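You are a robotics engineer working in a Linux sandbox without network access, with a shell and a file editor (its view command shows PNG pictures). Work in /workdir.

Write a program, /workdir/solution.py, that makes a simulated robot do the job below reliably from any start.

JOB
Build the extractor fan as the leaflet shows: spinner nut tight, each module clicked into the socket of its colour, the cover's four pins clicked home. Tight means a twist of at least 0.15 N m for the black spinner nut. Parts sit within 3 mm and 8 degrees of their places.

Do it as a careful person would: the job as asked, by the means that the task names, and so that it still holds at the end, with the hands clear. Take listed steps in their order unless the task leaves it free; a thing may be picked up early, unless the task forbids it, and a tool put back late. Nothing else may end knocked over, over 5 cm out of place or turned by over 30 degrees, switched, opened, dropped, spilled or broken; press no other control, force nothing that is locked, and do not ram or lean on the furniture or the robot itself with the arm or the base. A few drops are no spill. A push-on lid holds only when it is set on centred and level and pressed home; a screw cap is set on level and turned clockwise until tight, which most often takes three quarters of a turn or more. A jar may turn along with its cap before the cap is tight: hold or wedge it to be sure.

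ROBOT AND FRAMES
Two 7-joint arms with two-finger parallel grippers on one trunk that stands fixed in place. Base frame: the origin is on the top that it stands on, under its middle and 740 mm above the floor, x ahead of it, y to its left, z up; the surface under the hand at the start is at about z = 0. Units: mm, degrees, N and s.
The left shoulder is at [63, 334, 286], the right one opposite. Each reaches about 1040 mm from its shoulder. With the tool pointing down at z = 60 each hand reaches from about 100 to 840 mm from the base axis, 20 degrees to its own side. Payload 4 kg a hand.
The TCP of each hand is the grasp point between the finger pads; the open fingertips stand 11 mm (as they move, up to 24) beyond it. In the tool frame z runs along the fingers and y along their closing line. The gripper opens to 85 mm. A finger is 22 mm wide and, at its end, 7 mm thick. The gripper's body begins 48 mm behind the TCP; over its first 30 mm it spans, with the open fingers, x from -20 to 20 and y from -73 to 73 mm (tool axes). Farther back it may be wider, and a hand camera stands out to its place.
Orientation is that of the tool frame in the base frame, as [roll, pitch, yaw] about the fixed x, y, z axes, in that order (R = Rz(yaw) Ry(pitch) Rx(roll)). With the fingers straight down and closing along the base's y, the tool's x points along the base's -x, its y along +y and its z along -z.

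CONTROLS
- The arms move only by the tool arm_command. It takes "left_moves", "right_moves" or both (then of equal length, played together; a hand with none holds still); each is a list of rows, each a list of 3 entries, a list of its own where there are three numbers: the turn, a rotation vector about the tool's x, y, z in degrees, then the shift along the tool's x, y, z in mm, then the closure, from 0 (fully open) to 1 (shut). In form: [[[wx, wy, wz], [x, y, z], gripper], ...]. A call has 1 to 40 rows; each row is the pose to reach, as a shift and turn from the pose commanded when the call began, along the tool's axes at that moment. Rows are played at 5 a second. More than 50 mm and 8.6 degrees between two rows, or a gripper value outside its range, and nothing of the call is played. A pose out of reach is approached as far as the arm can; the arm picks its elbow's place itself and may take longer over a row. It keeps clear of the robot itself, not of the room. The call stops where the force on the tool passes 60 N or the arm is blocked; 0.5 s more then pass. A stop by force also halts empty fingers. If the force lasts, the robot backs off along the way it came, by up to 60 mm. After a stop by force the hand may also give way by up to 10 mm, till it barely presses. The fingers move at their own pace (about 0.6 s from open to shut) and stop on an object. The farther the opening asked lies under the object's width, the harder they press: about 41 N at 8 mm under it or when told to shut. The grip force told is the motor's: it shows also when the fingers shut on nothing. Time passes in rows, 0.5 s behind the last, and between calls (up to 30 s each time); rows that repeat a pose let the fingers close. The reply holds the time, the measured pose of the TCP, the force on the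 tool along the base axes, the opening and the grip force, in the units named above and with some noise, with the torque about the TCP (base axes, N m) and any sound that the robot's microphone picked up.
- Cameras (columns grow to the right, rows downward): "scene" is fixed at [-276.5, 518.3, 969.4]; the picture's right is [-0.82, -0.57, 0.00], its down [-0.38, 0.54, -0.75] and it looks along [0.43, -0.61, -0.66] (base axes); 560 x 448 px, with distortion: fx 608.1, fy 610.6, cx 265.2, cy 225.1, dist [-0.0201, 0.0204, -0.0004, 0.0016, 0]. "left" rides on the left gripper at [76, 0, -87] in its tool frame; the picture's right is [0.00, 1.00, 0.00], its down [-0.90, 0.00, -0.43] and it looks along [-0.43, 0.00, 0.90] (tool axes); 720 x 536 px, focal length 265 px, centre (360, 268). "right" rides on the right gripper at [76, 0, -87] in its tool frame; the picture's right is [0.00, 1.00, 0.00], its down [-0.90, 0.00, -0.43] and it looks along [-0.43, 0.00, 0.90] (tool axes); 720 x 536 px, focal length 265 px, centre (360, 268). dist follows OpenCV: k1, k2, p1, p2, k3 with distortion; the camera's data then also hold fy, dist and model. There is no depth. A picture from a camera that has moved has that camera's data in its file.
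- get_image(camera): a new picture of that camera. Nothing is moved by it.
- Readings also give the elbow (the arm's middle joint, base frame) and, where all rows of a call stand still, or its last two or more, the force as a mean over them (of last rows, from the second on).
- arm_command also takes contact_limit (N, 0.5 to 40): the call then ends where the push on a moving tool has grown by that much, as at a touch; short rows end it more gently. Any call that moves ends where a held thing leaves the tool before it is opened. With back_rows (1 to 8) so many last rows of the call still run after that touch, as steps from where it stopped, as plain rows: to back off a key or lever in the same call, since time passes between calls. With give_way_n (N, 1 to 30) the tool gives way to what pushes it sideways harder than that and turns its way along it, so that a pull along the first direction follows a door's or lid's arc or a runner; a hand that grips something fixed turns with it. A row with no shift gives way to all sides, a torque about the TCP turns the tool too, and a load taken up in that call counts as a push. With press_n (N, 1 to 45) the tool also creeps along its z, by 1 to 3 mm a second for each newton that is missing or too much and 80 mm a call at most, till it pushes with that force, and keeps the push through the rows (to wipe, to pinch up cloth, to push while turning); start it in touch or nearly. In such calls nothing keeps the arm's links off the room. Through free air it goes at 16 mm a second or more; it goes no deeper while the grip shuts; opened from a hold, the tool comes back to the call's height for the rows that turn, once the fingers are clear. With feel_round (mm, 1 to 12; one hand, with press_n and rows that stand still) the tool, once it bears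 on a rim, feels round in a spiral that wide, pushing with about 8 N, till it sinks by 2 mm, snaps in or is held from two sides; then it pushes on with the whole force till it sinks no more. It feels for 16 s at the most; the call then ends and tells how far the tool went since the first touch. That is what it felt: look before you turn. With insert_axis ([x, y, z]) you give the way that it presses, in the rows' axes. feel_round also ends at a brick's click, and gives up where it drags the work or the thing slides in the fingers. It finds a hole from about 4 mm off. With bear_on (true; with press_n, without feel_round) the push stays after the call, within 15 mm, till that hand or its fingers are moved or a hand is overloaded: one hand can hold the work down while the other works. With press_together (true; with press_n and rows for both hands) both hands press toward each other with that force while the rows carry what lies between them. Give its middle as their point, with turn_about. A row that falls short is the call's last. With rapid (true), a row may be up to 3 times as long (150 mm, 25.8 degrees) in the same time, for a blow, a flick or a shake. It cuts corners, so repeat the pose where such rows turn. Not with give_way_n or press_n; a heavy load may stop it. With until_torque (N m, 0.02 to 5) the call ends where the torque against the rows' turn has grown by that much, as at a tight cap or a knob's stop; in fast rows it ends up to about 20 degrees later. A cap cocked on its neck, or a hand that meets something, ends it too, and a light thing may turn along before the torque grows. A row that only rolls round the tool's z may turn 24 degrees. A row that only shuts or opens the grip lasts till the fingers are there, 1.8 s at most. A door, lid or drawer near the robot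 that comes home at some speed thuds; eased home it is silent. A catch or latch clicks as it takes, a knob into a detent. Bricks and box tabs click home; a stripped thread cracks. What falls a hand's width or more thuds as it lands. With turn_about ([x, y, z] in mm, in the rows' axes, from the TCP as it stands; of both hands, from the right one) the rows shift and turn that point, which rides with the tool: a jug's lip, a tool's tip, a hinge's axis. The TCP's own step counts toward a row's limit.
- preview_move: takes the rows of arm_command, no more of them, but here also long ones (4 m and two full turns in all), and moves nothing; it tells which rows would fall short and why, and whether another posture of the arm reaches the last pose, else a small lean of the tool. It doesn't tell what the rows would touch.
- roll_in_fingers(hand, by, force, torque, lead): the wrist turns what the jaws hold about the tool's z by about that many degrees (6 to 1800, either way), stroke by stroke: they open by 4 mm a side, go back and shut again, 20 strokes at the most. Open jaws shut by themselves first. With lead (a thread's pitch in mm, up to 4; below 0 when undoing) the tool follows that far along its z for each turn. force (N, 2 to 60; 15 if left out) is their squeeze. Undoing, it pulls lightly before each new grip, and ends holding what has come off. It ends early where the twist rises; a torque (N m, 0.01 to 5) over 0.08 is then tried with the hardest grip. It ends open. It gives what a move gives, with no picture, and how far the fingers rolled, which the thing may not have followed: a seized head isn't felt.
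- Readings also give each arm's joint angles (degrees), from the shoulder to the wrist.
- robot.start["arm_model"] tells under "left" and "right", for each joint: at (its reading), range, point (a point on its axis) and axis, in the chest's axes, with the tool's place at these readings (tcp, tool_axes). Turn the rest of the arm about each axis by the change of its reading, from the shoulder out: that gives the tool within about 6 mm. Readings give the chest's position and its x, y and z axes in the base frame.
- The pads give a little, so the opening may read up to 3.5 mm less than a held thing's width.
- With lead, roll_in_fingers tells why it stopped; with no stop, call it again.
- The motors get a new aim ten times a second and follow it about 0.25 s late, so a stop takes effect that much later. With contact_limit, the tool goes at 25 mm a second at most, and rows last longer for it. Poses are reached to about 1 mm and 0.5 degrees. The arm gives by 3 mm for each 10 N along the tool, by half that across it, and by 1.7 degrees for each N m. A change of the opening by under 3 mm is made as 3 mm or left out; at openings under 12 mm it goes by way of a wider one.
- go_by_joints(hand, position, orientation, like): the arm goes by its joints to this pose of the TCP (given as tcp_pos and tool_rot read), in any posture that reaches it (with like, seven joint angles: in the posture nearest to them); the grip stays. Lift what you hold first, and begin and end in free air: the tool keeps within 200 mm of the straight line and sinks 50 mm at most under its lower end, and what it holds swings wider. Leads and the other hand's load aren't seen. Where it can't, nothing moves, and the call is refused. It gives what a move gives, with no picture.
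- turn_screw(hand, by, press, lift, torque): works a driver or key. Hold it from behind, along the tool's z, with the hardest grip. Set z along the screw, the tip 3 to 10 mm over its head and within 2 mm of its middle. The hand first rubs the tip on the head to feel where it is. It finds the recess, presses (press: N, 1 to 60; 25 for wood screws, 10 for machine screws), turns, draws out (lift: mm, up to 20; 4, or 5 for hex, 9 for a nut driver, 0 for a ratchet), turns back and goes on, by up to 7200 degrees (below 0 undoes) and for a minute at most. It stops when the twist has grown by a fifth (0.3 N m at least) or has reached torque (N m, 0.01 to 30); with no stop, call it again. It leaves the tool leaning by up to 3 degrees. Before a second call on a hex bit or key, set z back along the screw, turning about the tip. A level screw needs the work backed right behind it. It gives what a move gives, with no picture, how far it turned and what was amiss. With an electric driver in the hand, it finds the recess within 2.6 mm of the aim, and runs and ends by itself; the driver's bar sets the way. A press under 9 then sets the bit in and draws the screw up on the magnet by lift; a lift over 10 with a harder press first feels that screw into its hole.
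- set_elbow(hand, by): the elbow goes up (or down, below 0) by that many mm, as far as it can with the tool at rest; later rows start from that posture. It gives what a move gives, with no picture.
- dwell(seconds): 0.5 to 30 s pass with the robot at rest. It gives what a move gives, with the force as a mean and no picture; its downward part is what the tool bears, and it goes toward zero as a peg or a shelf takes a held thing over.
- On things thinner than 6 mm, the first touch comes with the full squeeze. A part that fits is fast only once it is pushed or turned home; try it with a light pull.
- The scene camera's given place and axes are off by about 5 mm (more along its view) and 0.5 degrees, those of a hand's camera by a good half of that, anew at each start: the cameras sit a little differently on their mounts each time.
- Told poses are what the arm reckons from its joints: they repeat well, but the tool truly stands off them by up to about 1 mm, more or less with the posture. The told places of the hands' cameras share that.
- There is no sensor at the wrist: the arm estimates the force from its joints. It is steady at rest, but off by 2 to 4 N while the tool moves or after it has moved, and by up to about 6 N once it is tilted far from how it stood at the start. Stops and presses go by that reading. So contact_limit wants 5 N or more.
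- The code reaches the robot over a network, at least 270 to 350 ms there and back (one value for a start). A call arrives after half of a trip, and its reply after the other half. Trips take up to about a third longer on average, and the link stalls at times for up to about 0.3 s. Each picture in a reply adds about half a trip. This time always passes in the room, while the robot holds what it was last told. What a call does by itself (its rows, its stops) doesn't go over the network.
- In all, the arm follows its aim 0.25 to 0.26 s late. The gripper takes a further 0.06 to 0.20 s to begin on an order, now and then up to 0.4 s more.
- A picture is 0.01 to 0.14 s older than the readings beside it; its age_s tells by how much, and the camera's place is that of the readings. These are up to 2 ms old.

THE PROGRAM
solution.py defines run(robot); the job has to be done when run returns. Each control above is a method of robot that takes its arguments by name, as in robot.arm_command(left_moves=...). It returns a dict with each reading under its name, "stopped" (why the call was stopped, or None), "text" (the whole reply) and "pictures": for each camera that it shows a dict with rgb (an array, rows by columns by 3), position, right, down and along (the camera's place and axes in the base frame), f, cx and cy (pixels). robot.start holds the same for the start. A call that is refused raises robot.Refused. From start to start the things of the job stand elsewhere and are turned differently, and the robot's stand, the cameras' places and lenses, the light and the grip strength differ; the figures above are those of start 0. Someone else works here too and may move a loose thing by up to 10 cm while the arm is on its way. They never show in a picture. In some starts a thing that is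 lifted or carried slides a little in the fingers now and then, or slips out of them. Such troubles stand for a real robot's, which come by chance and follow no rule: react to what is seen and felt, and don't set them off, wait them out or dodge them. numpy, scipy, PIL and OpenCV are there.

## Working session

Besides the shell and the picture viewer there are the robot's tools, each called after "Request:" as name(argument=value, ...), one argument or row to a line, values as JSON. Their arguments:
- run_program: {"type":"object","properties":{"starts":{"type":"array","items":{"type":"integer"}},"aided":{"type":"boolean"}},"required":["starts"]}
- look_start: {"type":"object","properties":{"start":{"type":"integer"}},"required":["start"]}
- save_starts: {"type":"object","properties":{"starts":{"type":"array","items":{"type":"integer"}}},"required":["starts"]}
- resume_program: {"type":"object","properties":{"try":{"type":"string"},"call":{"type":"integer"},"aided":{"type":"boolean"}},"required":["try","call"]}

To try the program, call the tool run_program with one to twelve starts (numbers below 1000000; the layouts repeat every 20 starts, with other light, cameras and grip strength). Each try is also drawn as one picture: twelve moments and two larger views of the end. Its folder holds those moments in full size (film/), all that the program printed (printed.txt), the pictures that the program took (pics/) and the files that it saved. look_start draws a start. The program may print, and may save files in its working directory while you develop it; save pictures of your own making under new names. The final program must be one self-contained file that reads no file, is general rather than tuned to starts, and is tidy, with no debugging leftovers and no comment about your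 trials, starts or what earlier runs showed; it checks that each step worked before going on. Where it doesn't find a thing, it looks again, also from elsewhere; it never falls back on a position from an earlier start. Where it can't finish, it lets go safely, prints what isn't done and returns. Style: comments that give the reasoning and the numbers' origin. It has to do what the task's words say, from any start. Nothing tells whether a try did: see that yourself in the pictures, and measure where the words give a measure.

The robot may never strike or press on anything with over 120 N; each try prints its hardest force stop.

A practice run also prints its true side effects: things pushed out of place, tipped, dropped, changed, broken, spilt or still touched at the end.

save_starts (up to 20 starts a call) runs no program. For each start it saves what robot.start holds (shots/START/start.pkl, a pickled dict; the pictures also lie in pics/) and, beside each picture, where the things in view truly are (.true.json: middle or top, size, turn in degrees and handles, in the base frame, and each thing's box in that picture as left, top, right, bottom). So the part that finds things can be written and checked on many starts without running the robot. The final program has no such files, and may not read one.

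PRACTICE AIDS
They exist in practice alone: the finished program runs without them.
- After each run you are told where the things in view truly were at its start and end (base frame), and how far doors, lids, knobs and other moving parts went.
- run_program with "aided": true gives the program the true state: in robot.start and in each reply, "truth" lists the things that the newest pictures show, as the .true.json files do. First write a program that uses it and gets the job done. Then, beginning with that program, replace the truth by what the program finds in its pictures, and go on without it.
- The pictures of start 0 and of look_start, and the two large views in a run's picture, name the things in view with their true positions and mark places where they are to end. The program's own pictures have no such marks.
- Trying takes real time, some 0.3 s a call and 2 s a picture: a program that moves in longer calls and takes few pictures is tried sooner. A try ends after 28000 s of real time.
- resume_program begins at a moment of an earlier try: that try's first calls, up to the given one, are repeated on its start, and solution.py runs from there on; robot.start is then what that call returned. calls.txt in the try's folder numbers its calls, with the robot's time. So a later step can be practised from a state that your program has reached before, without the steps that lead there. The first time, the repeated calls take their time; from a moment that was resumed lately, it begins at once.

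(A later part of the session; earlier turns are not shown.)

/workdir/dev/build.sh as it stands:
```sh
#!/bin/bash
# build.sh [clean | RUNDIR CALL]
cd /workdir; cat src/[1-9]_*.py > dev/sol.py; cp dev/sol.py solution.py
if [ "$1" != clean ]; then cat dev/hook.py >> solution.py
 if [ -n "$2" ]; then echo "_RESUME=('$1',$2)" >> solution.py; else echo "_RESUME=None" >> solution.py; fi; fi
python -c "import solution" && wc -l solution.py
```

Request:
run_program(
  starts=[331,401,437,474,450,463],
)

```text
start 331: the program ran to its end; ended at 663 s after 248 calls; force stops 0; side effects: none; picture: runs/058_start331/film.png
truly, at the start (base frame, mm): fan motor middle [415.0, -10.0, 42.0], turned -90.0 degrees; fan impeller middle [227.0, 60.0, 21.0], turned -90.0 degrees; louvred fan cover middle [331.0, -420.0, 38.0], turned -90.0 degrees; black spinner nut middle [415.0, -90.0, 17.0], turned -90.0 degrees; blue timer module middle [195.0, -28.0, 22.0], turned -90.0 degrees; green humidity module middle [195.0, -84.0, 22.0], turned -90.0 degrees; orange terminal module middle [245.0, -28.0, 22.0], turned -90.0 degrees; red fuse module middle [245.0, -84.0, 22.0], turned -90.0 degrees; grey push pin middle [201.0, -355.0, 25.0], turned -90.0 degrees; grey push pin middle [201.0, -400.0, 25.0], turned -90.0 degrees; grey push pin middle [201.0, -445.0, 25.0], turned -90.0 degrees; grey push pin middle [201.0, -490.0, 25.0], turned -90.0 degrees; extractor fan leaflet middle [585.0, -136.0, 133.0], turned -89.0 degrees; yellow t-shirt middle [410.0, -669.0, 39.0], its own corners (two of the hem, then the upper outer ends) [[406.0, -750.0, 6.0], [388.0, -674.0, 5.0], [508.0, -651.0, 5.0], [338.0, -730.0, 7.0]], the middle of its top edge [462.0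, -576.0, 6.0], 17% lying open; shallow washing basket middle [420.0, -678.0, 43.0], turned -89.0 degrees; fan housing middle [265.0, -210.0, 49.0], turned -90.0 degrees
truly, at the end (base frame, mm): fan motor middle [265.0, -211.0, 46.0], turned -92.0 degrees; fan impeller middle [265.0, -211.0, 57.0], turned -91.0 degrees; louvred fan cover middle [331.0, -420.0, 38.0], turned -90.0 degrees; blue timer module middle [195.0, -28.0, 22.0], turned -90.0 degrees; green humidity module middle [268.0, -53.0, 22.0], turned -92.0 degrees; orange terminal module middle [245.0, -28.0, 22.0], turned -90.0 degrees; grey push pin middle [201.0, -400.0, 25.0], turned -90.0 degrees; grey push pin middle [201.0, -445.0, 25.0], turned -90.0 degrees; grey push pin middle [201.0, -490.0, 25.0], turned -90.0 degrees; yellow t-shirt middle [410.0, -669.0, 39.0], its own corners (two of the hem, then the upper outer ends) [[406.0, -750.0, 6.0], [388.0, -674.0, 5.0], [508.0, -651.0, 5.0], [338.0, -730.0, 7.0]], the middle of its top edge [462.0, -576.0, 6.0], 17% lying open; folded green t-shirt middle [456.0, 265.0, 40.0], turned -89.0 degrees; shallow washing basket middle [420.0, -678.0, 43.0], turned -89.0 degrees; folded blue t-shirt middle [454.0, 257.0, 19.0], turned -91.0 degrees; linen board middle [455.0, 258.0, 5.0], turned -90.0 degrees; extractor fan leaflet middle [585.0, -136.0, 133.0], turned -89.0 degrees
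[202] green module: the green module is no longer where it was seen
[215] green module: the green module slipped out of the fingers
[247] green module: the green module slipped out of the fingers
[248] Not fitted: green module, orange module, blue module, cover, pin 1, pin 2, pin 3, pin 4.
[248] real 1254 cpu 19 fitted 4

start 401: the program ran to its end; ended at 950 s after 387 calls; force stops 0; side effects: none; picture: runs/058_start401/film.png
truly, at the start (base frame, mm): fan motor middle [415.0, -10.0, 42.0], turned -90.0 degrees; fan impeller middle [227.0, 60.0, 21.0], turned -90.0 degrees; louvred fan cover middle [331.0, -420.0, 38.0], turned -90.0 degrees; black spinner nut middle [415.0, -90.0, 17.0], turned -90.0 degrees; blue timer module middle [195.0, -28.0, 22.0], turned -90.0 degrees; green humidity module middle [195.0, -84.0, 22.0], turned -90.0 degrees; orange terminal module middle [245.0, -28.0, 22.0], turned -90.0 degrees; red fuse module middle [245.0, -84.0, 22.0], turned -90.0 degrees; grey push pin middle [201.0, -355.0, 25.0], turned -90.0 degrees; grey push pin middle [201.0, -400.0, 25.0], turned -90.0 degrees; grey push pin middle [201.0, -445.0, 25.0], turned -90.0 degrees; grey push pin middle [201.0, -490.0, 25.0], turned -90.0 degrees; yellow t-shirt middle [450.0, -668.0, 39.0], its own corners (two of the hem, then the upper outer ends) [[444.0, -748.0, 6.0], [427.0, -672.0, 5.0], [548.0, -653.0, 5.0], [376.0, -727.0, 7.0]], the middle of its top edge [504.0, -576.0, 6.0], 17% lying open; shallow washing basket middle [460.0, -677.0, 43.0], turned -91.0 degrees; extractor fan leaflet middle [578.0, -234.0, 133.0], turned -89.0 degrees; folded green t-shirt middle [456.0, 265.0, 40.0], turned -89.0 degrees
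truly, at the end (base frame, mm): fan impeller middle [266.0, -212.0, 57.0], turned -93.0 degrees; louvred fan cover middle [267.0, -211.0, 79.0], turned -93.0 degrees; black spinner nut middle [266.0, -212.0, 77.0], turned -118.0 degrees; green humidity module middle [321.0, -271.0, 66.0], turned -93.0 degrees; grey push pin middle [200.0, -208.0, 90.0], turned -47.0 degrees; grey push pin middle [332.0, -215.0, 90.0], turned -31.0 degrees; grey push pin middle [270.0, -146.0, 90.0], turned -3.0 degrees; grey push pin middle [263.0, -278.0, 90.0], turned -48.0 degrees; yellow t-shirt middle [450.0, -668.0, 39.0], its own corners (two of the hem, then the upper outer ends) [[444.0, -748.0, 6.0], [427.0, -672.0, 5.0], [548.0, -653.0, 5.0], [376.0, -727.0, 7.0]], the middle of its top edge [504.0, -576.0, 6.0], 17% lying open; folded green t-shirt middle [456.0, 265.0, 40.0], turned -89.0 degrees; shallow washing basket middle [460.0, -677.0, 43.0], turned -91.0 degrees; folded blue t-shirt middle [454.0, 257.0, 19.0], turned -91.0 degrees; linen board middle [455.0, 258.0, 5.0], turned -90.0 degrees
[41] motor: the motor slipped out of the fingers
[387] The fan is built.
[387] real 1911 cpu 32 fitted 12

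start 437: the program ran to its end; ended at 890 s after 379 calls; force stops 0; side effects: none; picture: runs/058_start437/film.png
truly, at the start (base frame, mm): fan motor middle [415.0, -10.0, 42.0], turned -90.0 degrees; fan impeller middle [227.0, 60.0, 21.0], turned -90.0 degrees; louvred fan cover middle [331.0, -420.0, 38.0], turned -90.0 degrees; black spinner nut middle [415.0, -90.0, 17.0], turned -90.0 degrees; blue timer module middle [195.0, -28.0, 22.0], turned -90.0 degrees; green humidity module middle [195.0, -84.0, 22.0], turned -90.0 degrees; orange terminal module middle [245.0, -28.0, 22.0], turned -90.0 degrees; red fuse module middle [245.0, -84.0, 22.0], turned -90.0 degrees; grey push pin middle [201.0, -355.0, 25.0], turned -90.0 degrees; grey push pin middle [201.0, -400.0, 25.0], turned -90.0 degrees; grey push pin middle [201.0, -445.0, 25.0], turned -90.0 degrees; grey push pin middle [201.0, -490.0, 25.0], turned -90.0 degrees; extractor fan leaflet middle [593.0, -203.0, 133.0], turned -91.0 degrees; yellow t-shirt middle [412.0, -657.0, 39.0], its own corners (two of the hem, then the upper outer ends) [[405.0, -737.0, 6.0], [390.0, -661.0, 5.0], [511.0, -643.0, 5.0], [337.0, -715.0, 7.0]], the middle of its top edge [468.0, -566.0, 6.0], 17% lying open; shallow washing basket middle [422.0, -666.0, 43.0], turned -92.0 degrees; fan housing middle [265.0, -210.0, 49.0], turned -90.0 degrees
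truly, at the end (base frame, mm): fan impeller middle [266.0, -211.0, 57.0], turned -93.0 degrees; louvred fan cover middle [266.0, -211.0, 79.0], turned -91.0 degrees; black spinner nut middle [266.0, -211.0, 77.0], turned -122.0 degrees; green humidity module middle [324.0, -267.0, 66.0], turned -89.0 degrees; grey push pin middle [332.0, -211.0, 90.0], turned -31.0 degrees; grey push pin middle [267.0, -145.0, 90.0], turned -28.0 degrees; grey push pin middle [200.0, -210.0, 90.0], turned -1.0 degrees; grey push pin middle [266.0, -277.0, 90.0], turned -48.0 degrees; yellow t-shirt middle [412.0, -657.0, 39.0], its own corners (two of the hem, then the upper outer ends) [[405.0, -737.0, 6.0], [390.0, -661.0, 5.0], [511.0, -643.0, 5.0], [337.0, -715.0, 7.0]], the middle of its top edge [468.0, -566.0, 6.0], 17% lying open; folded green t-shirt middle [456.0, 265.0, 40.0], turned -89.0 degrees; shallow washing basket middle [422.0, -666.0, 43.0], turned -92.0 degrees; folded blue t-shirt middle [454.0, 257.0, 19.0], turned -91.0 degrees; linen board middle [455.0, 258.0, 5.0], turned -90.0 degrees
[195] orange module: the orange module is no longer where it was seen
[379] The fan is built.
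[379] real 1810 cpu 19 fitted 12

start 474: the program ran to its end; ended at 860 s after 360 calls; force stops 0; side effects: none; picture: runs/058_start474/film.png
truly, at the start (base frame, mm): fan motor middle [415.0, -10.0, 42.0], turned -90.0 degrees; fan impeller middle [227.0, 60.0, 21.0], turned -90.0 degrees; louvred fan cover middle [331.0, -420.0, 38.0], turned -90.0 degrees; black spinner nut middle [415.0, -90.0, 17.0], turned -90.0 degrees; blue timer module middle [195.0, -28.0, 22.0], turned -90.0 degrees; green humidity module middle [195.0, -84.0, 22.0], turned -90.0 degrees; orange terminal module middle [245.0, -28.0, 22.0], turned -90.0 degrees; red fuse module middle [245.0, -84.0, 22.0], turned -90.0 degrees; grey push pin middle [201.0, -355.0, 25.0], turned -90.0 degrees; grey push pin middle [201.0, -400.0, 25.0], turned -90.0 degrees; grey push pin middle [201.0, -445.0, 25.0], turned -90.0 degrees; grey push pin middle [201.0, -490.0, 25.0], turned -90.0 degrees; yellow t-shirt middle [394.0, -656.0, 39.0], its own corners (two of the hem, then the upper outer ends) [[389.0, -736.0, 6.0], [371.0, -660.0, 5.0], [493.0, -639.0, 5.0], [321.0, -716.0, 7.0]], the middle of its top edge [447.0, -563.0, 6.0], 17% lying open; extractor fan leaflet middle [592.0, -149.0, 133.0], turned -89.0 degrees; shallow washing basket middle [404.0, -664.0, 43.0], turned -90.0 degrees; folded green t-shirt middle [456.0, 265.0, 40.0], turned -89.0 degrees
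truly, at the end (base frame, mm): fan impeller middle [266.0, -210.0, 57.0], turned -92.0 degrees; louvred fan cover middle [266.0, -211.0, 79.0], turned -93.0 degrees; black spinner nut middle [266.0, -211.0, 77.0], turned -120.0 degrees; blue timer module middle [327.0, -158.0, 66.0], turned -93.0 degrees; grey push pin middle [200.0, -208.0, 90.0], turned -50.0 degrees; grey push pin middle [263.0, -277.0, 90.0], turned -47.0 degrees; grey push pin middle [332.0, -214.0, 90.0], turned -18.0 degrees; grey push pin middle [269.0, -145.0, 90.0], turned -15.0 degrees; folded green t-shirt middle [456.0, 265.0, 40.0], turned -89.0 degrees; folded blue t-shirt middle [454.0, 257.0, 19.0], turned -91.0 degrees; yellow t-shirt middle [394.0, -656.0, 39.0], its own corners (two of the hem, then the upper outer ends) [[389.0, -736.0, 6.0], [371.0, -660.0, 5.0], [493.0, -639.0, 5.0], [321.0, -716.0, 7.0]], the middle of its top edge [447.0, -563.0, 6.0], 17% lying open; linen board middle [455.0, 258.0, 5.0], turned -90.0 degrees; shallow washing basket middle [404.0, -664.0, 43.0], turned -90.0 degrees; extractor fan leaflet middle [592.0, -149.0, 133.0], turned -89.0 degrees
[360] The fan is built.
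[360] real 1780 cpu 18 fitted 12

start 450: the program ran to its end; ended at 890 s after 372 calls; force stops 0; side effects: none; picture: runs/058_start450/film.png
truly, at the start (base frame, mm): fan motor middle [415.0, -10.0, 42.0], turned -90.0 degrees; fan impeller middle [227.0, 60.0, 21.0], turned -90.0 degrees; louvred fan cover middle [331.0, -420.0, 38.0], turned -90.0 degrees; black spinner nut middle [415.0, -90.0, 17.0], turned -90.0 degrees; blue timer module middle [195.0, -28.0, 22.0], turned -90.0 degrees; green humidity module middle [195.0, -84.0, 22.0], turned -90.0 degrees; orange terminal module middle [245.0, -28.0, 22.0], turned -90.0 degrees; red fuse module middle [245.0, -84.0, 22.0], turned -90.0 degrees; grey push pin middle [201.0, -355.0, 25.0], turned -90.0 degrees; grey push pin middle [201.0, -400.0, 25.0], turned -90.0 degrees; grey push pin middle [201.0, -445.0, 25.0], turned -90.0 degrees; grey push pin middle [201.0, -490.0, 25.0], turned -90.0 degrees; extractor fan leaflet middle [586.0, -235.0, 133.0], turned -93.0 degrees; yellow t-shirt middle [445.0, -668.0, 39.0], its own corners (two of the hem, then the upper outer ends) [[439.0, -749.0, 6.0], [422.0, -673.0, 5.0], [543.0, -652.0, 5.0], [371.0, -728.0, 7.0]], the middle of its top edge [498.0, -576.0, 6.0], 17% lying open; shallow washing basket middle [454.0, -677.0, 43.0], turned -90.0 degrees; fan housing middle [265.0, -210.0, 49.0], turned -90.0 degrees
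truly, at the end (base frame, mm): fan motor middle [267.0, -212.0, 46.0], turned -94.0 degrees; fan impeller middle [267.0, -212.0, 57.0], turned -92.0 degrees; louvred fan cover middle [267.0, -211.0, 79.0], turned -94.0 degrees; black spinner nut middle [267.0, -212.0, 77.0], turned -94.0 degrees; green humidity module middle [320.0, -272.0, 66.0], turned -93.0 degrees; orange terminal module middle [213.0, -151.0, 66.0], turned -95.0 degrees; grey push pin middle [262.0, -277.0, 90.0], turned -48.0 degrees; grey push pin middle [332.0, -216.0, 90.0], turned -35.0 degrees; grey push pin middle [201.0, -206.0, 90.0], turned -21.0 degrees; grey push pin middle [272.0, -145.0, 90.0], turned -20.0 degrees; yellow t-shirt middle [445.0, -668.0, 39.0], its own corners (two of the hem, then the upper outer ends) [[439.0, -749.0, 6.0], [422.0, -673.0, 5.0], [543.0, -652.0, 5.0], [371.0, -728.0, 7.0]], the middle of its top edge [498.0, -576.0, 6.0], 17% lying open; folded green t-shirt middle [456.0, 265.0, 40.0], turned -89.0 degrees; shallow washing basket middle [454.0, -677.0, 43.0], turned -90.0 degrees; folded blue t-shirt middle [454.0, 257.0, 19.0], turned -91.0 degrees; linen board middle [455.0, 258.0, 5.0], turned -90.0 degrees
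[372] The fan is built.
[372] real 1859 cpu 18 fitted 12

start 463: the program ran to its end; ended at 903 s after 380 calls; force stops 0; side effects: none; picture: runs/058_start463/film.png
truly, at the start (base frame, mm): fan motor middle [415.0, -10.0, 42.0], turned -90.0 degrees; fan impeller middle [227.0, 60.0, 21.0], turned -90.0 degrees; louvred fan cover middle [331.0, -420.0, 38.0], turned -90.0 degrees; black spinner nut middle [415.0, -90.0, 17.0], turned -90.0 degrees; blue timer module middle [195.0, -28.0, 22.0], turned -90.0 degrees; green humidity module middle [195.0, -84.0, 22.0], turned -90.0 degrees; orange terminal module middle [245.0, -28.0, 22.0], turned -90.0 degrees; red fuse module middle [245.0, -84.0, 22.0], turned -90.0 degrees; grey push pin middle [201.0, -355.0, 25.0], turned -90.0 degrees; grey push pin middle [201.0, -400.0, 25.0], turned -90.0 degrees; grey push pin middle [201.0, -445.0, 25.0], turned -90.0 degrees; grey push pin middle [201.0, -490.0, 25.0], turned -90.0 degrees; extractor fan leaflet middle [579.0, -131.0, 133.0], turned -88.0 degrees; yellow t-shirt middle [414.0, -656.0, 39.0], its own corners (two of the hem, then the upper outer ends) [[409.0, -737.0, 6.0], [391.0, -661.0, 5.0], [512.0, -639.0, 5.0], [341.0, -717.0, 7.0]], the middle of its top edge [466.0, -563.0, 6.0], 17% lying open; shallow washing basket middle [424.0, -665.0, 43.0], turned -90.0 degrees; folded green t-shirt middle [456.0, 265.0, 40.0], turned -89.0 degrees
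truly, at the end (base frame, mm): fan impeller middle [267.0, -211.0, 57.0], turned -89.0 degrees; louvred fan cover middle [267.0, -211.0, 79.0], turned -92.0 degrees; black spinner nut middle [267.0, -211.0, 77.0], turned -120.0 degrees; green humidity module middle [322.0, -270.0, 66.0], turned -92.0 degrees; orange terminal module middle [212.0, -153.0, 66.0], turned -92.0 degrees; grey push pin middle [201.0, -208.0, 90.0], turned -47.0 degrees; grey push pin middle [333.0, -215.0, 90.0], turned -31.0 degrees; grey push pin middle [270.0, -145.0, 90.0], turned -5.0 degrees; grey push pin middle [264.0, -277.0, 90.0], turned -49.0 degrees; yellow t-shirt middle [414.0, -656.0, 39.0], its own corners (two of the hem, then the upper outer ends) [[409.0, -737.0, 6.0], [391.0, -661.0, 5.0], [512.0, -639.0, 5.0], [341.0, -717.0, 7.0]], the middle of its top edge [466.0, -563.0, 6.0], 17% lying open; folded green t-shirt middle [456.0, 265.0, 40.0], turned -89.0 degrees; shallow washing basket middle [424.0, -665.0, 43.0], turned -90.0 degrees; folded blue t-shirt middle [454.0, 257.0, 19.0], turned -91.0 degrees; linen board middle [455.0, 258.0, 5.0], turned -90.0 degrees; extractor fan leaflet middle [579.0, -131.0, 133.0], turned -88.0 degrees
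[211] blue module: the blue module is no longer where it was seen
[380] The fan is built.
[380] real 1864 cpu 19 fitted 12
```

```bash
cd /workdir; tail -3 solution.py | cut -c1-100; cat dev/hook.py | head -95; head -30 runs/058_start331/log.txt | cut -c1-220
```

```text
        print('real',round(_t.time()-t),'cpu',round(_t.process_time()),'fitted',sum(x.endswith(': fi
_RESUME=None
ATTEMPTS=3


# ======== development only
import re as _re, pickle as _pk, time as _t, traceback as _tb, inspect as _in
_LOG=[];_CUR=[];_run=run;_fit=fit
def _load(d):
    import glob,os
    d='/workdir/runs/'+d;L=_pk.load(open(d+'/x_log.pkl','rb'))
    fs=iter([f for f in sorted(glob.glob(d+'/pics/*.png'),key=lambda f:int(os.path.basename(f).split('_')[0])) if not os.path.basename(f).startswith('000')])
    for m,kw,rep in L[1:]:
        for c,p in rep['pictures'].items():
            if 'file' not in p: p['file']=next(fs)
    return L
_print=print;_TXT=[]
def print(*a,**k):
    if not _RESUME or len(_LOG)>_RESUME[1]:
        t=' '.join(map(str,a));_TXT.append(t)
        if not t.startswith(('#',' ')) and not t.endswith(': fitted'): _print(f'[{len(_LOG)-1}]',t)
class _Rec:
    def __init__(s,r):
        s.r=r;s.start=r.start;s.Refused=r.Refused;s.n=0;s.old=[]
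        if _RESUME:
            s.old=_load(_RESUME[0])[:_RESUME[1]+1];s.start=s.old[0][2]
        _LOG.append(('start',{},s.start))
    def __getattr__(s,k):
        def f(**kw):
            if s.n+1<len(s.old):
                s.n+=1;m,_,rep=s.old[s.n];assert m==k,('diverged',s.n,m,k)
                for p in rep['pictures'].values(): p['rgb']=cv2.imread(p['file'])[...,::-1].copy()
                _LOG.append((k,kw,rep));return rep
            rep=_inject(s.r,k,kw);_LOG.append((k,kw,rep));s.n+=1
            if k!='get_image':
                a=kw.get('hand') or ('left' if 'left_moves' in kw else 'right')
                who=[x.function for x in _in.stack(0)[1:7] if x.function not in('play','call')]
                extra=' '.join(l for l in rep['text'].split('\n') if not l.startswith(('left_','right_','chest','time_s','left joints','right joints')))
                extra=_re.sub(r'(left|right) joints allow a turn.*?\]','',extra).strip()
                extra=_re.sub(r'stops so far.*? N','',extra).replace('the force on the tool changed by as much as was asked','touch').replace("; the commanded pose now lies on the row's line, as far along as the tool got",'')
                print(f"#{s.n} {rep['time_s']} {a[0]} {'<'.join(who[:3])} {rep[a+'_tcp_pos']} y{wrap(rep[a+'_tool_rot'][2]+180):.0f} w{rep[a+'_grip_width']} F{rep[a+'_wrist_force']} q{[round(x) for x in rep[a+'_joint angles']]} {kw.get('contact_limit','')} {extra[:200]}")
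            else:
                for t in rep.get('truth') or []:
                    if _CUR and _CUR[-1] in t['name'].split() and t.get('centre') and (_CUR[-1]!='pin' or t['centre'][2] not in(25,90)): print('      true',t['name'][:12],t['centre'],'yaw',t.get('yaw'),'tilt',t.get('tilt'))
            return rep
        return f
_DROP={};_JOB=[];_ji=Job.__init__
def _init(self,r): _JOB.append(self);_ji(self,r)
Job.__init__=_init
def _inject(r,k,kw):
    """recovery practice: open the fingers after so many carried rows"""
    if k=='arm_command' and len(kw)==1:
        (key,rows),=kw.items();h=_JOB[0].hands[key[0]=='r']
        if h.load and h.load.name in _DROP and rows[0][2]>0.99:
            left=_DROP[h.load.name];_DROP[h.load.name]-=len(rows)
            if left<len(rows):
                del _DROP[h.load.name];o=max(0,1-(h.width+10)/85)
                rep=r.arm_command(**{key:rows[:left]+[[a,b,o] for a,b,_ in (rows+rows[-1:]*4)[left:left+3]]})
                rep=r.arm_command(**{key:[[[0,0,0],[0,0,0],1.0]]*5})
                print('drop',h.load.name,'at',np.round(rep[h.side+'_tcp_pos']))
                return {**rep,'stopped':'the held thing left the tool'}
    return getattr(r,k)(**kw)
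def _name(sh):
    return next((k for k,v in globals().items() if v is sh),sh.stuff[0])
def fit(shape,pose,views,*a,**k):
    m=_fit(shape,pose,views,*a,**k);who=_in.stack(0)[1].function
    if who not in('recognise','make_out'):
        print(f"   fit {who} {_name(shape)} n{len(_LOG)-1} sup {m.support:.2f} shown {m.shown:.2f} at {m.pose[:3,3].round(1)} yaw {yaw_of(m.pose):.1f} tilt {tilt_of(m.pose):.1f} moved {(m.pose[:3,3]-pose[:3,3]).round(1)}",
              *([m.mount[:3,3].round(1),turn_of(m.mount).round(2)] if k.get('mount') else []))
    return m
_rec=Job.recognise
def _recognise(self,view,part,*a,**k):
    r=_rec(self,view,part,*a,**k)
    if r is not None: print(f"   recognised {part.name} n{len(_LOG)-1} at {r[:3,3].round(1)} yaw {yaw_of(r):.1f} tilt {tilt_of(r):.0f}")
    return r
Job.recognise=_recognise
_mo=Job.make_out
def _make_out(self,views,part,region):
    s,r=_mo(self,views,part,region)
    print(f"   made out {part.name} n{len(_LOG)-1} score {s:.2f}",*([] if r is None else [apply(r,(0,0,part.height/2)).round(1),f"tilt {tilt_of(r):.0f} axis {bearing(r[:3,2]):.0f}"]))
    return s,r
Job.make_out=_make_out
_fp=Job.fit_part
def _fit_part(self,part,*a):
    _CUR.append(part.name.split()[0]);return _fp(self,part,*a)
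Job.fit_part=_fit_part
def run(robot):
    t=_t.time();r=_Rec(robot)
    try: _run(r)
    except Exception: print(_tb.format_exc()[-900:])
    finally:
        _pk.dump([(k,kw,{**rep,'pictures':{c:{a:b for a,b in p.items() if a!='rgb'} for c,p in rep['pictures'].items()}}) for k,kw,rep in _LOG],open('x_log.pkl','wb'))
        print('real',round(_t.time()-t),'cpu',round(_t.process_time()),'fitted',sum(x.endswith(': fitted') for x in _TXT));open('log.txt','w').write('\n'.join(_TXT)+'\n')
#1 4.7 l move<travel<make_way [397.3, 193.3, 280.8] y151 w85.3 F[-1.2, -2.6, 0.7] q[34, 9, 14, 102, -2, 69, 10]  
#2 6.2 l move<travel<make_way [389.9, 203.6, 280.0] y159 w85.3 F[-1.1, -2.2, 0.6] q[34, 8, 16, 103, -2, 69, 3]  
#3 7.4 r move<travel<look_at [431.4, -455.5, 281.1] y-0 w85.3 F[0.0, -0.1, 0.0] q[26, 19, 60, 98, -17, 73, -142]  
#4 8.8 r raise_elbow<travel<look_at [431.5, -455.6, 281.2] y-0 w85.3 F[-0.4, 1.2, 0.3] q[19, 16, 50, 98, -13, 72, -147]  right hand out of reach, approached as far as the arm can: row 1
#5 13.7 r move<travel<look_at [330.2, -279.3, 299.7] y147 w85.3 F[0.7, -1.9, -0.1] q[34, -4, 22, 112, 2, 72, -46]  
#6 16.5 r move<travel<look_at [287.9, -206.2, 308.5] y-152 w85.3 F[0.9, -1.9, 0.7] q[45, -7, 14, 112, 2, 74, -2]  
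   fit find_housing HOUSING n7 sup 0.19 shown 1.00 at [ 266.  -237.7   56.4] yaw -0.5 tilt 0.0 moved [ -2.  -11.7   3.4]
   fit find_housing HOUSING n7 sup 0.19 shown 1.00 at [ 266.  -237.7   56.4] yaw -0.5 tilt 0.0 moved [ -2.  -11.7   3.4]
   fit find_housing HOUSING n7 sup 0.19 shown 1.00 at [ 266.  -237.7   56.4] yaw -0.5 tilt 0.0 moved [ -2.  -11.7   3.4]
   fit find_housing HOUSING n7 sup 0.79 shown 1.00 at [ 267.2 -210.3   58. ] yaw -0.6 tilt 0.0 moved [ 7.2 -6.3  5. ]
#8 20.9 r move<travel<make_way [389.4, -632.6, 278.6] y137 w85.3 F[-0.6, 1.0, 1.9] q[-6, 27, 56, 88, -23, 78, 22]  
#9 24.6 l move<travel<look_at [223.7, -223.1, 169.5] y-164 w85.3 F[-1.0, -1.4, -1.2] q[80, 43, 12, 70, -9, 69, -83]  
#11 29.1 l move<travel<look_at [261.6, -196.8, 176.8] y111 w85.3 F[-3.0, -1.4, 1.1] q[66, 54, -8, 48, 6, 94, -3]  
#13 33.6 l move<travel<look_at [307.3, -190.4, 168.5] y26 w85.3 F[-4.0, -1.4, 2.3] q[50, 46, -29, 69, 21, 70, 75]  
   fit calibrate HOUSING n14 sup 0.97 shown 1.00 at [ 264.3 -210.3   55. ] yaw 0.3 tilt 0.0 moved [-2.9 -0.  -3. ] [ 0.9  1.8 -6. ] [-0.22 -0.1  -0.05]
#15 35.9 l move<travel<look_at [307.2, -190.5, 168.6] y26 w85.3 F[-3.9, -1.6, 2.3] q[50, 46, -29, 69, 21, 70, 75]  
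#16 37.3 l raise_elbow<travel<look_at [307.2, -190.4, 168.7] y26 w85.3 F[-1.9, -3.0, -0.2] q[54, 44, -21, 69, 16, 69, 79]  left hand out of reach, approached as far as the arm can: row 1
#17 41.1 l move<travel<look_at [249.5, 5.3, 264.3] y120 w85.3 F[-0.6, 0.4, 0.2] q[58, 12, -2, 101, 0, 67, 0]  
#19 44.0 l move<travel<make_way [390.0, 159.5, 280.1] y153 w85.3 F[-2.2, -1.9, 0.5] q[37, 10, 12, 100, -2, 69, 3]  
#20 45.2 r move<travel<look_at [389.6, -632.2, 278.7] y137 w85.3 F[-0.5, 1.1, 1.5] q[-6, 27, 56, 88, -23, 78, 22]  
#21 47.0 r raise_elbow<travel<look_at [389.9, -633.2, 279.5] y137 w85.3 F[-0.5, 0.3, 0.3] q[-19, 22, 35, 87, -13, 75, 13]  right hand out of reach, approached as far as the arm can: row 1
#22 51.9 r move<travel<look_at [288.1, -269.6, 171.1] y-72 w85.3 F[-0.3, -0.9, -0.9] q[11, 2, -4, 133, 1, 44, 92]  
#23 53.3 r move<travel<look_at [283.1, -251.1, 164.9] y-65 w85.3 F[0.3, -0.6, -0.2] q[13, 4, -7, 134, 1, 43, 95]  
#25 55.8 l move<travel<make_way [390.6, 268.8, 280.2] y170 w85.3 F[-1.8, -1.2, -0.5] q[27, 6, 19, 106, -2, 69, 3]  
#26 60.0 r move<travel<look_at [270.6, -207.2, 173.9] y-150 w85.3 F[-0.1, 0.5, -1.0] q[28, 21, -2, 114, 1, 70, -1]  
#28 64.7 r move<travel<look_at [238.5, -173.9, 165.3] y125 w85.3 F[2.2, -0.6, -0.6] q[42, 3, 1, 134, 0, 43, -95]  
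   fit calibrate HOUSING n29 sup 0.83 shown 1.00 at [ 265.2 -211.2   52.8] yaw -0.7 tilt 0.0 moved [ 0.9 -1.  -2.2] [-1.1 -0.3  6.8] [ 0.16 -0.02 -0.04]
#30 68.5 r move<travel<look_at [237.2, -392.3, 262.2] y161 w85.3 F[0.1, 1.7, -1.3] q[42, -23, 41, 128, 16, 70, -27]  
   recognised motor n31 at [415.   -9.5   8.8] yaw 1.1 tilt 0
   recognised impeller n31 at [225.3  59.9   9. ] yaw 0.2 tilt 0
```

```bash
cd /workdir; dev/build.sh clean; cp solution.py dev/final_059.py; awk 'length>110{print FILENAME": "FNR}' solution.py; grep -nE "pickle|open\(|_RESUME|truth|/workdir|^ATTEMPTS" solution.py; diff dev/final_052.py solution.py
```

```text
1552 solution.py
829:ATTEMPTS = 16   # for each part
9c9
< from itertools import product
---
> from itertools import combinations, product
470c470
<     """A rough pose of the housing, from its four coloured sockets."""
---
>     """Rough poses of the housing, from its four coloured sockets or, as glare may bleach one, any three."""
477c477,478
<     return spot_pattern(marks, 0.004, level)
---
>     poses = (spot_pattern(some, 0.004, level) for some in (marks, *combinations(marks, 3)))
>     return (pose for pose in poses if pose is not None)
976,980c977,980
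<         """Searches the table in front of both arms."""
<         for around, y in product((180, 110), (-200, 100, -450)):
<             view = self.look_at((300, y, 0), 400, around=around)
<             guess = spot_housing(view, self.level + PLATE_HEIGHT)
<             if guess is not None:
---
>         """Searches the table in front of both arms, in the end with either camera."""
>         for hand, around, y in product((None, *self.hands), (180, 110), (-200, 100, -450)):
>             view = self.look_at((300, y, 0), 400, hand, around)
>             for guess in spot_housing(view, self.level + PLATE_HEIGHT):
```

Request:
run_program(
  starts=[515,516,517,519,520],
)

```text
start 515: the program ran to its end; ended at 1506 s after 592 calls; force stops 0; side effects: none; picture: runs/059_start515/film.png
truly, at the start (base frame, mm): fan motor middle [415.0, -10.0, 42.0], turned -90.0 degrees; fan impeller middle [227.0, 60.0, 21.0], turned -90.0 degrees; louvred fan cover middle [331.0, -420.0, 38.0], turned -90.0 degrees; black spinner nut middle [415.0, -90.0, 17.0], turned -90.0 degrees; blue timer module middle [195.0, -28.0, 22.0], turned -90.0 degrees; green humidity module middle [195.0, -84.0, 22.0], turned -90.0 degrees; orange terminal module middle [245.0, -28.0, 22.0], turned -90.0 degrees; red fuse module middle [245.0, -84.0, 22.0], turned -90.0 degrees; grey push pin middle [201.0, -355.0, 25.0], turned -90.0 degrees; grey push pin middle [201.0, -400.0, 25.0], turned -90.0 degrees; grey push pin middle [201.0, -445.0, 25.0], turned -90.0 degrees; grey push pin middle [201.0, -490.0, 25.0], turned -90.0 degrees; yellow t-shirt middle [454.0, -662.0, 39.0], its own corners (two of the hem, then the upper outer ends) [[448.0, -743.0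, 6.0], [431.0, -666.0, 5.0], [553.0, -647.0, 5.0], [380.0, -722.0, 7.0]], the middle of its top edge [508.0, -570.0, 6.0], 17% lying open; shallow washing basket middle [464.0, -671.0, 43.0], turned -91.0 degrees; extractor fan leaflet middle [588.0, -223.0, 133.0], turned -93.0 degrees; fan housing middle [265.0, -210.0, 49.0], turned -90.0 degrees
truly, at the end (base frame, mm): fan motor middle [266.0, -211.0, 46.0], turned -92.0 degrees; fan impeller middle [266.0, -211.0, 57.0], turned -94.0 degrees; louvred fan cover middle [331.0, -420.0, 38.0], turned -90.0 degrees; black spinner nut middle [266.0, -211.0, 77.0], turned -67.0 degrees; blue timer module middle [196.0, -28.0, 22.0], turned -90.0 degrees; green humidity module middle [196.0, -84.0, 22.0], turned -90.0 degrees; orange terminal module middle [246.0, -28.0, 22.0], turned -90.0 degrees; red fuse module middle [219.0, -118.0, 22.0], turned -92.0 degrees; grey push pin middle [202.0, -355.0, 25.0], turned -90.0 degrees; grey push pin middle [201.0, -400.0, 25.0], turned -90.0 degrees; grey push pin middle [201.0, -445.0, 25.0], turned -90.0 degrees; grey push pin middle [201.0, -490.0, 25.0], turned -90.0 degrees; yellow t-shirt middle [454.0, -662.0, 39.0], its own corners (two of the hem, then the upper outer ends) [[448.0, -743.0, 6.0], [431.0, -666.0, 5.0], [553.0, -647.0, 5.0], [380.0, -722.0, 7.0]], the middle of its top edge [508.0, -570.0, 6.0], 17% lying open; shallow washing basket middle [464.0, -671.0, 43.0], turned -91.0 degrees; folded green t-shirt middle [456.0, 265.0, 40.0], turned -89.0 degrees; folded blue t-shirt middle [454.0, 257.0, 19.0], turned -91.0 degrees
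motor: fitted
impeller: fitted
nut: the nut slipped out of the fingers
nut: the nut has to be turned over first
nut: the nut has to be turned over first
nut: fitted
red module: the left hand did not arrive: it fell short
red module: the left hand did not arrive: it fell short
red module: the left hand did not arrive: it fell short
red module: the fingers met something over the red module
red module: the left hand did not arrive: it fell short
red module: the fingers met something over the red module
red module: the left hand did not arrive: it fell short
red module: the fingers met something over the red module
red module: the left hand did not arrive: it fell short
red module: the fingers met something over the red module
red module: the left hand did not arrive: it fell short
red module: the fingers met something over the red module
red module: the left hand did not arrive: it fell short
red module: the fingers met something over the red module
red module: the left hand did not arrive: it fell short
red module: the fingers met something over the red module
Not fitted: red module, green module, orange module, blue module, cover, pin 1, pin 2, pin 3, pin 4.

start 516: the program ran to its end; ended at 863 s after 364 calls; force stops 0; side effects: none; picture: runs/059_start516/film.png
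truly, at the start (base frame, mm): fan motor middle [415.0, -10.0, 42.0], turned -90.0 degrees; fan impeller middle [227.0, 60.0, 21.0], turned -90.0 degrees; louvred fan cover middle [331.0, -420.0, 38.0], turned -90.0 degrees; black spinner nut middle [415.0, -90.0, 17.0], turned -90.0 degrees; blue timer module middle [195.0, -28.0, 22.0], turned -90.0 degrees; green humidity module middle [195.0, -84.0, 22.0], turned -90.0 degrees; orange terminal module middle [245.0, -28.0, 22.0], turned -90.0 degrees; red fuse module middle [245.0, -84.0, 22.0], turned -90.0 degrees; grey push pin middle [201.0, -355.0, 25.0], turned -90.0 degrees; grey push pin middle [201.0, -400.0, 25.0], turned -90.0 degrees; grey push pin middle [201.0, -445.0, 25.0], turned -90.0 degrees; grey push pin middle [201.0, -490.0, 25.0], turned -90.0 degrees; extractor fan leaflet middle [585.0, -107.0, 133.0], turned -90.0 degrees; fan housing middle [265.0, -210.0, 49.0], turned -90.0 degrees; yellow t-shirt middle [426.0, -658.0, 39.0], its own corners (two of the hem, then the upper outer ends) [[421.0, -739.0, 6.0], [403.0, -663.0, 5.0], [524.0, -642.0, 5.0], [353.0, -719.0, 7.0]], the middle of its top edge [479.0, -566.0, 6.0], 17% lying open; brown work board middle [315.0, -210.0, 25.0], turned -90.0 degrees
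truly, at the end (base frame, mm): fan impeller middle [267.0, -211.0, 57.0], turned -89.0 degrees; louvred fan cover middle [266.0, -210.0, 79.0], turned -91.0 degrees; black spinner nut middle [266.0, -211.0, 77.0], turned -119.0 degrees; green humidity module middle [323.0, -268.0, 66.0], turned -91.0 degrees; grey push pin middle [267.0, -145.0, 90.0], turned -31.0 degrees; grey push pin middle [332.0, -212.0, 90.0], turned -31.0 degrees; grey push pin middle [200.0, -210.0, 90.0], turned -15.0 degrees; grey push pin middle [265.0, -277.0, 90.0], turned -45.0 degrees; yellow t-shirt middle [426.0, -658.0, 39.0], its own corners (two of the hem, then the upper outer ends) [[421.0, -739.0, 6.0], [403.0, -663.0, 5.0], [524.0, -642.0, 5.0], [353.0, -719.0, 7.0]], the middle of its top edge [479.0, -566.0, 6.0], 17% lying open; folded green t-shirt middle [456.0, 265.0, 40.0], turned -89.0 degrees; shallow washing basket middle [436.0, -667.0, 43.0], turned -90.0 degrees; folded blue t-shirt middle [454.0, 257.0, 19.0], turned -91.0 degrees; linen board middle [455.0, 258.0, 5.0], turned -90.0 degrees; extractor fan leaflet middle [585.0, -107.0, 133.0], turned -90.0 degrees
motor: fitted
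impeller: fitted
nut: fitted
red module: fitted
green module: fitted
orange module: fitted
blue module: fitted
cover: fitted
pin 1: fitted
pin 2: fitted
pin 3: fitted
pin 4: fitted
The fan is built.

start 517: the program ran to its end; ended at 911 s after 374 calls; force stops 0; side effects: none; picture: runs/059_start517/film.png
truly, at the start (base frame, mm): fan motor middle [415.0, -10.0, 42.0], turned -90.0 degrees; fan impeller middle [227.0, 60.0, 21.0], turned -90.0 degrees; louvred fan cover middle [331.0, -420.0, 38.0], turned -90.0 degrees; black spinner nut middle [415.0, -90.0, 17.0], turned -90.0 degrees; blue timer module middle [195.0, -28.0, 22.0], turned -90.0 degrees; green humidity module middle [195.0, -84.0, 22.0], turned -90.0 degrees; orange terminal module middle [245.0, -28.0, 22.0], turned -90.0 degrees; red fuse module middle [245.0, -84.0, 22.0], turned -90.0 degrees; grey push pin middle [201.0, -355.0, 25.0], turned -90.0 degrees; grey push pin middle [201.0, -400.0, 25.0], turned -90.0 degrees; grey push pin middle [201.0, -445.0, 25.0], turned -90.0 degrees; grey push pin middle [201.0, -490.0, 25.0], turned -90.0 degrees; extractor fan leaflet middle [593.0, -203.0, 133.0], turned -91.0 degrees; folded green t-shirt middle [456.0, 265.0, 40.0], turned -89.0 degrees; yellow t-shirt middle [413.0, -657.0, 39.0], its own corners (two of the hem, then the upper outer ends) [[405.0, -737.0, 6.0], [390.0, -661.0, 5.0], [511.0, -643.0, 5.0], [337.0, -715.0, 7.0]], the middle of its top edge [468.0, -566.0, 6.0], 17% lying open; fan housing middle [265.0, -210.0, 49.0], turned -90.0 degrees
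truly, at the end (base frame, mm): fan impeller middle [266.0, -211.0, 57.0], turned -90.0 degrees; louvred fan cover middle [266.0, -210.0, 79.0], turned -91.0 degrees; black spinner nut middle [266.0, -211.0, 77.0], turned -121.0 degrees; green humidity module middle [323.0, -268.0, 66.0], turned -91.0 degrees; orange terminal module middle [210.0, -153.0, 66.0], turned -92.0 degrees; grey push pin middle [332.0, -212.0, 92.0], turned -28.0 degrees; grey push pin middle [268.0, -144.0, 90.0], turned -30.0 degrees; grey push pin middle [264.0, -276.0, 90.0], turned -30.0 degrees; grey push pin middle [200.0, -209.0, 90.0], turned -15.0 degrees; yellow t-shirt middle [413.0, -657.0, 39.0], its own corners (two of the hem, then the upper outer ends) [[405.0, -737.0, 6.0], [390.0, -661.0, 5.0], [511.0, -643.0, 5.0], [337.0, -715.0, 7.0]], the middle of its top edge [468.0, -566.0, 6.0], 17% lying open; shallow washing basket middle [422.0, -666.0, 43.0], turned -92.0 degrees; folded green t-shirt middle [456.0, 265.0, 40.0], turned -89.0 degrees; folded blue t-shirt middle [454.0, 257.0, 19.0], turned -91.0 degrees; linen board middle [455.0, 258.0, 5.0], turned -90.0 degrees
motor: fitted
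impeller: fitted
nut: fitted
red module: the red module is no longer where it was seen
red module: fitted
green module: fitted
orange module: fitted
blue module: fitted
cover: fitted
pin 1: fitted
pin 2: fitted
pin 3: fitted
pin 4: fitted
The fan is built.

start 519: the program ran to its end; ended at 887 s after 371 calls; force stops 0; side effects: none; picture: runs/059_start519/film.png
truly, at the start (base frame, mm): fan motor middle [415.0, -10.0, 42.0], turned -90.0 degrees; fan impeller middle [227.0, 60.0, 21.0], turned -90.0 degrees; louvred fan cover middle [331.0, -420.0, 38.0], turned -90.0 degrees; black spinner nut middle [415.0, -90.0, 17.0], turned -90.0 degrees; blue timer module middle [195.0, -28.0, 22.0], turned -90.0 degrees; green humidity module middle [195.0, -84.0, 22.0], turned -90.0 degrees; orange terminal module middle [245.0, -28.0, 22.0], turned -90.0 degrees; red fuse module middle [245.0, -84.0, 22.0], turned -90.0 degrees; grey push pin middle [201.0, -355.0, 25.0], turned -90.0 degrees; grey push pin middle [201.0, -400.0, 25.0], turned -90.0 degrees; grey push pin middle [201.0, -445.0, 25.0], turned -90.0 degrees; grey push pin middle [201.0, -490.0, 25.0], turned -90.0 degrees; yellow t-shirt middle [411.0, -657.0, 39.0], its own corners (two of the hem, then the upper outer ends) [[408.0, -738.0, 6.0], [388.0, -662.0, 5.0], [508.0, -638.0, 5.0], [339.0, -719.0, 7.0]], the middle of its top edge [461.0, -563.0, 6.0], 17% lying open; shallow washing basket middle [421.0, -665.0, 43.0], turned -89.0 degrees; extractor fan leaflet middle [594.0, -166.0, 133.0], turned -89.0 degrees; brown work board middle [315.0, -210.0, 25.0], turned -90.0 degrees
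truly, at the end (base frame, mm): fan impeller middle [265.0, -212.0, 57.0], turned -92.0 degrees; louvred fan cover middle [266.0, -211.0, 79.0], turned -92.0 degrees; black spinner nut middle [266.0, -212.0, 77.0], turned -119.0 degrees; blue timer module middle [326.0, -158.0, 66.0], turned -91.0 degrees; orange terminal module middle [210.0, -153.0, 66.0], turned -93.0 degrees; grey push pin middle [269.0, -146.0, 90.0], turned -33.0 degrees; grey push pin middle [200.0, -209.0, 90.0], turned -48.0 degrees; grey push pin middle [332.0, -214.0, 90.0], turned -15.0 degrees; grey push pin middle [263.0, -278.0, 90.0], turned -47.0 degrees; yellow t-shirt middle [411.0, -657.0, 39.0], its own corners (two of the hem, then the upper outer ends) [[408.0, -738.0, 6.0], [388.0, -662.0, 5.0], [508.0, -638.0, 5.0], [339.0, -719.0, 7.0]], the middle of its top edge [461.0, -563.0, 6.0], 17% lying open; folded green t-shirt middle [456.0, 265.0, 40.0], turned -89.0 degrees; shallow washing basket middle [421.0, -665.0, 43.0], turned -89.0 degrees; folded blue t-shirt middle [454.0, 257.0, 19.0], turned -91.0 degrees; linen board middle [455.0, 258.0, 5.0], turned -90.0 degrees
motor: fitted
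impeller: fitted
nut: fitted
red module: fitted
green module: fitted
orange module: fitted
blue module: the blue module is no longer where it was seen
blue module: fitted
cover: fitted
pin 1: fitted
pin 2: fitted
pin 3: fitted
pin 4: fitted
The fan is built.

start 520: the program ran to its end; ended at 870 s after 357 calls; force stops 0; side effects: none; picture: runs/059_start520/film.png
truly, at the start (base frame, mm): fan motor middle [415.0, -10.0, 42.0], turned -90.0 degrees; fan impeller middle [227.0, 60.0, 21.0], turned -90.0 degrees; louvred fan cover middle [331.0, -420.0, 38.0], turned -90.0 degrees; black spinner nut middle [415.0, -90.0, 17.0], turned -90.0 degrees; blue timer module middle [195.0, -28.0, 22.0], turned -90.0 degrees; green humidity module middle [195.0, -84.0, 22.0], turned -90.0 degrees; orange terminal module middle [245.0, -28.0, 22.0], turned -90.0 degrees; red fuse module middle [245.0, -84.0, 22.0], turned -90.0 degrees; grey push pin middle [201.0, -355.0, 25.0], turned -90.0 degrees; grey push pin middle [201.0, -400.0, 25.0], turned -90.0 degrees; grey push pin middle [201.0, -445.0, 25.0], turned -90.0 degrees; grey push pin middle [201.0, -490.0, 25.0], turned -90.0 degrees; yellow t-shirt middle [445.0, -669.0, 39.0], its own corners (two of the hem, then the upper outer ends) [[440.0, -750.0, 6.0], [422.0, -674.0, 5.0], [543.0, -653.0, 5.0], [372.0, -730.0, 7.0]], the middle of its top edge [498.0, -577.0, 6.0], 17% lying open; shallow washing basket middle [455.0, -678.0, 43.0], turned -90.0 degrees; extractor fan leaflet middle [579.0, -182.0, 133.0], turned -92.0 degrees; folded green t-shirt middle [456.0, 265.0, 40.0], turned -89.0 degrees
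truly, at the end (base frame, mm): fan impeller middle [266.0, -211.0, 57.0], turned -93.0 degrees; louvred fan cover middle [266.0, -212.0, 79.0], turned -92.0 degrees; black spinner nut middle [266.0, -211.0, 77.0], turned -129.0 degrees; green humidity module middle [321.0, -270.0, 66.0], turned -92.0 degrees; orange terminal module middle [211.0, -153.0, 66.0], turned -93.0 degrees; grey push pin middle [269.0, -146.0, 90.0], turned -31.0 degrees; grey push pin middle [332.0, -215.0, 90.0], turned -33.0 degrees; grey push pin middle [263.0, -278.0, 90.0], turned -37.0 degrees; grey push pin middle [200.0, -209.0, 90.0], turned -15.0 degrees; yellow t-shirt middle [445.0, -669.0, 39.0], its own corners (two of the hem, then the upper outer ends) [[440.0, -750.0, 6.0], [422.0, -674.0, 5.0], [543.0, -653.0, 5.0], [372.0, -730.0, 7.0]], the middle of its top edge [498.0, -577.0, 6.0], 17% lying open; folded green t-shirt middle [456.0, 265.0, 40.0], turned -89.0 degrees; shallow washing basket middle [455.0, -678.0, 43.0], turned -90.0 degrees; folded blue t-shirt middle [454.0, 257.0, 19.0], turned -91.0 degrees; linen board middle [455.0, 258.0, 5.0], turned -90.0 degrees
motor: fitted
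impeller: fitted
nut: fitted
red module: fitted
green module: fitted
orange module: fitted
blue module: fitted
cover: fitted
pin 1: fitted
pin 2: fitted
pin 3: fitted
pin 4: fitted
The fan is built.
```

```bash
cd /workdir; cmp solution.py dev/final_059.py && echo same; ls runs/059_start515 runs/059_start517/film; ls runs/059_start515/pics/*.png | xargs -n1 basename | sort -n | tail -75 | tr '\n' ' '; echo; ls runs/059_start517/pics/*.png | xargs -n1 basename | sort -n | tail -32 | tr '\n' ' '; echo; sed -n 290,374p runs/059_start517/calls.txt | awk '{printf "%s:%s:%s ",$1,$2,substr($4,1,3)}'
```

```text
same
runs/059_start515:
calls.txt
film
film.png
pics
printed.txt
solution.py

runs/059_start517/film:
00_0s.png
01_30s.png
02_55s.png
03_84s.png
04_112s.png
05_148s.png
06_313s.png
07_394s.png
08_496s.png
09_614s.png
10_761s.png
11_911s.png
364_right.png 367_right.png 371_right.png 374_right.png 380_right.png 387_right.png 389_right.png 391_right.png 394_right.png 396_right.png 401_left.png 406_left.png 412_left.png 415_right.png 419_right.png 422_right.png 427_right.png 430_right.png 435_right.png 442_right.png 444_right.png 446_right.png 449_right.png 452_right.png 456_left.png 461_left.png 465_left.png 468_right.png 470_right.png 473_right.png 478_right.png 481_right.png 484_right.png 489_right.png 491_right.png 493_right.png 496_right.png 500_right.png 505_left.png 510_left.png 516_left.png 519_right.png 523_right.png 526_right.png 530_right.png 534_right.png 539_right.png 546_right.png 548_right.png 550_right.png 553_right.png 555_right.png 561_left.png 567_left.png 571_left.png 574_right.png 578_right.png 581_right.png 585_right.png 588_right.png 593_right.png 601_right.png 603_right.png 605_right.png 608_right.png 612_right.png 616_left.png 621_left.png 625_left.png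 628_right.png 633_right.png 636_right.png 638_right.png 641_right.png 644_right.png 
253_left.png 255_left.png 263_left.png 265_left.png 272_left.png 281_right.png 283_right.png 285_right.png 292_right.png 294_right.png 300_right.png 302_right.png 305_left.png 309_left.png 316_left.png 319_left.png 326_left.png 331_left.png 338_left.png 346_left.png 348_left.png 355_left.png 364_right.png 367_right.png 374_right.png 376_right.png 387_left.png 393_right.png 396_right.png 403_right.png 405_right.png 414_left.png 
290:747.2:arm 291:747.6:get 292:749.2:arm 293:750.5:set 294:752.6:arm 295:753.9:arm 296:755.3:set 297:757.5:arm 298:757.8:get 299:759.6:arm 300:761.3:arm 301:763.0:arm 302:764.9:arm 303:769.3:arm 304:770.9:arm 305:771.4:get 306:773.3:arm 307:773.8:get 308:775.3:arm 309:777.7:arm 310:780.6:arm 311:782.1:arm 312:784.1:arm 313:787.0:arm 314:787.4:get 315:789.1:arm 316:792.5:arm 317:796.0:arm 318:797.7:arm 319:799.1:arm 320:800.8:set 321:804.2:arm 322:804.7:get 323:808.4:arm 324:810.6:arm 325:811.0:get 326:812.7:arm 327:814.6:arm 328:816.3:arm 329:818.2:arm 330:822.6:arm 331:824.5:arm 332:824.9:get 333:826.7:arm 334:827.1:get 335:828.6:arm 336:831.5:arm 337:833.5:arm 338:835.0:arm 339:836.9:arm 340:838.1:arm 341:839.3:set 342:843.2:arm 343:846.9:arm 344:847.3:get 345:849.0:arm 346:852.9:arm 347:854.7:arm 348:857.7:arm 349:860.6:arm 350:861.0:get 351:863.7:arm 352:866.0:arm 353:866.5:get 354:868.2:arm 355:869.8:arm 356:871.8:arm 357:873.7:arm 358:877.3:arm 359:879.0:arm 360:879.4:get 361:881.2:arm 362:881.7:get 363:883.2:arm 364:885.4:arm 365:887.9:arm 366:889.4:arm 367:891.3:arm 368:895.0:arm 369:898.9:arm 370:899.2:get 371:901.0:arm 372:905.1:arm 373:906.9:arm 374:910.8:arm 
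```

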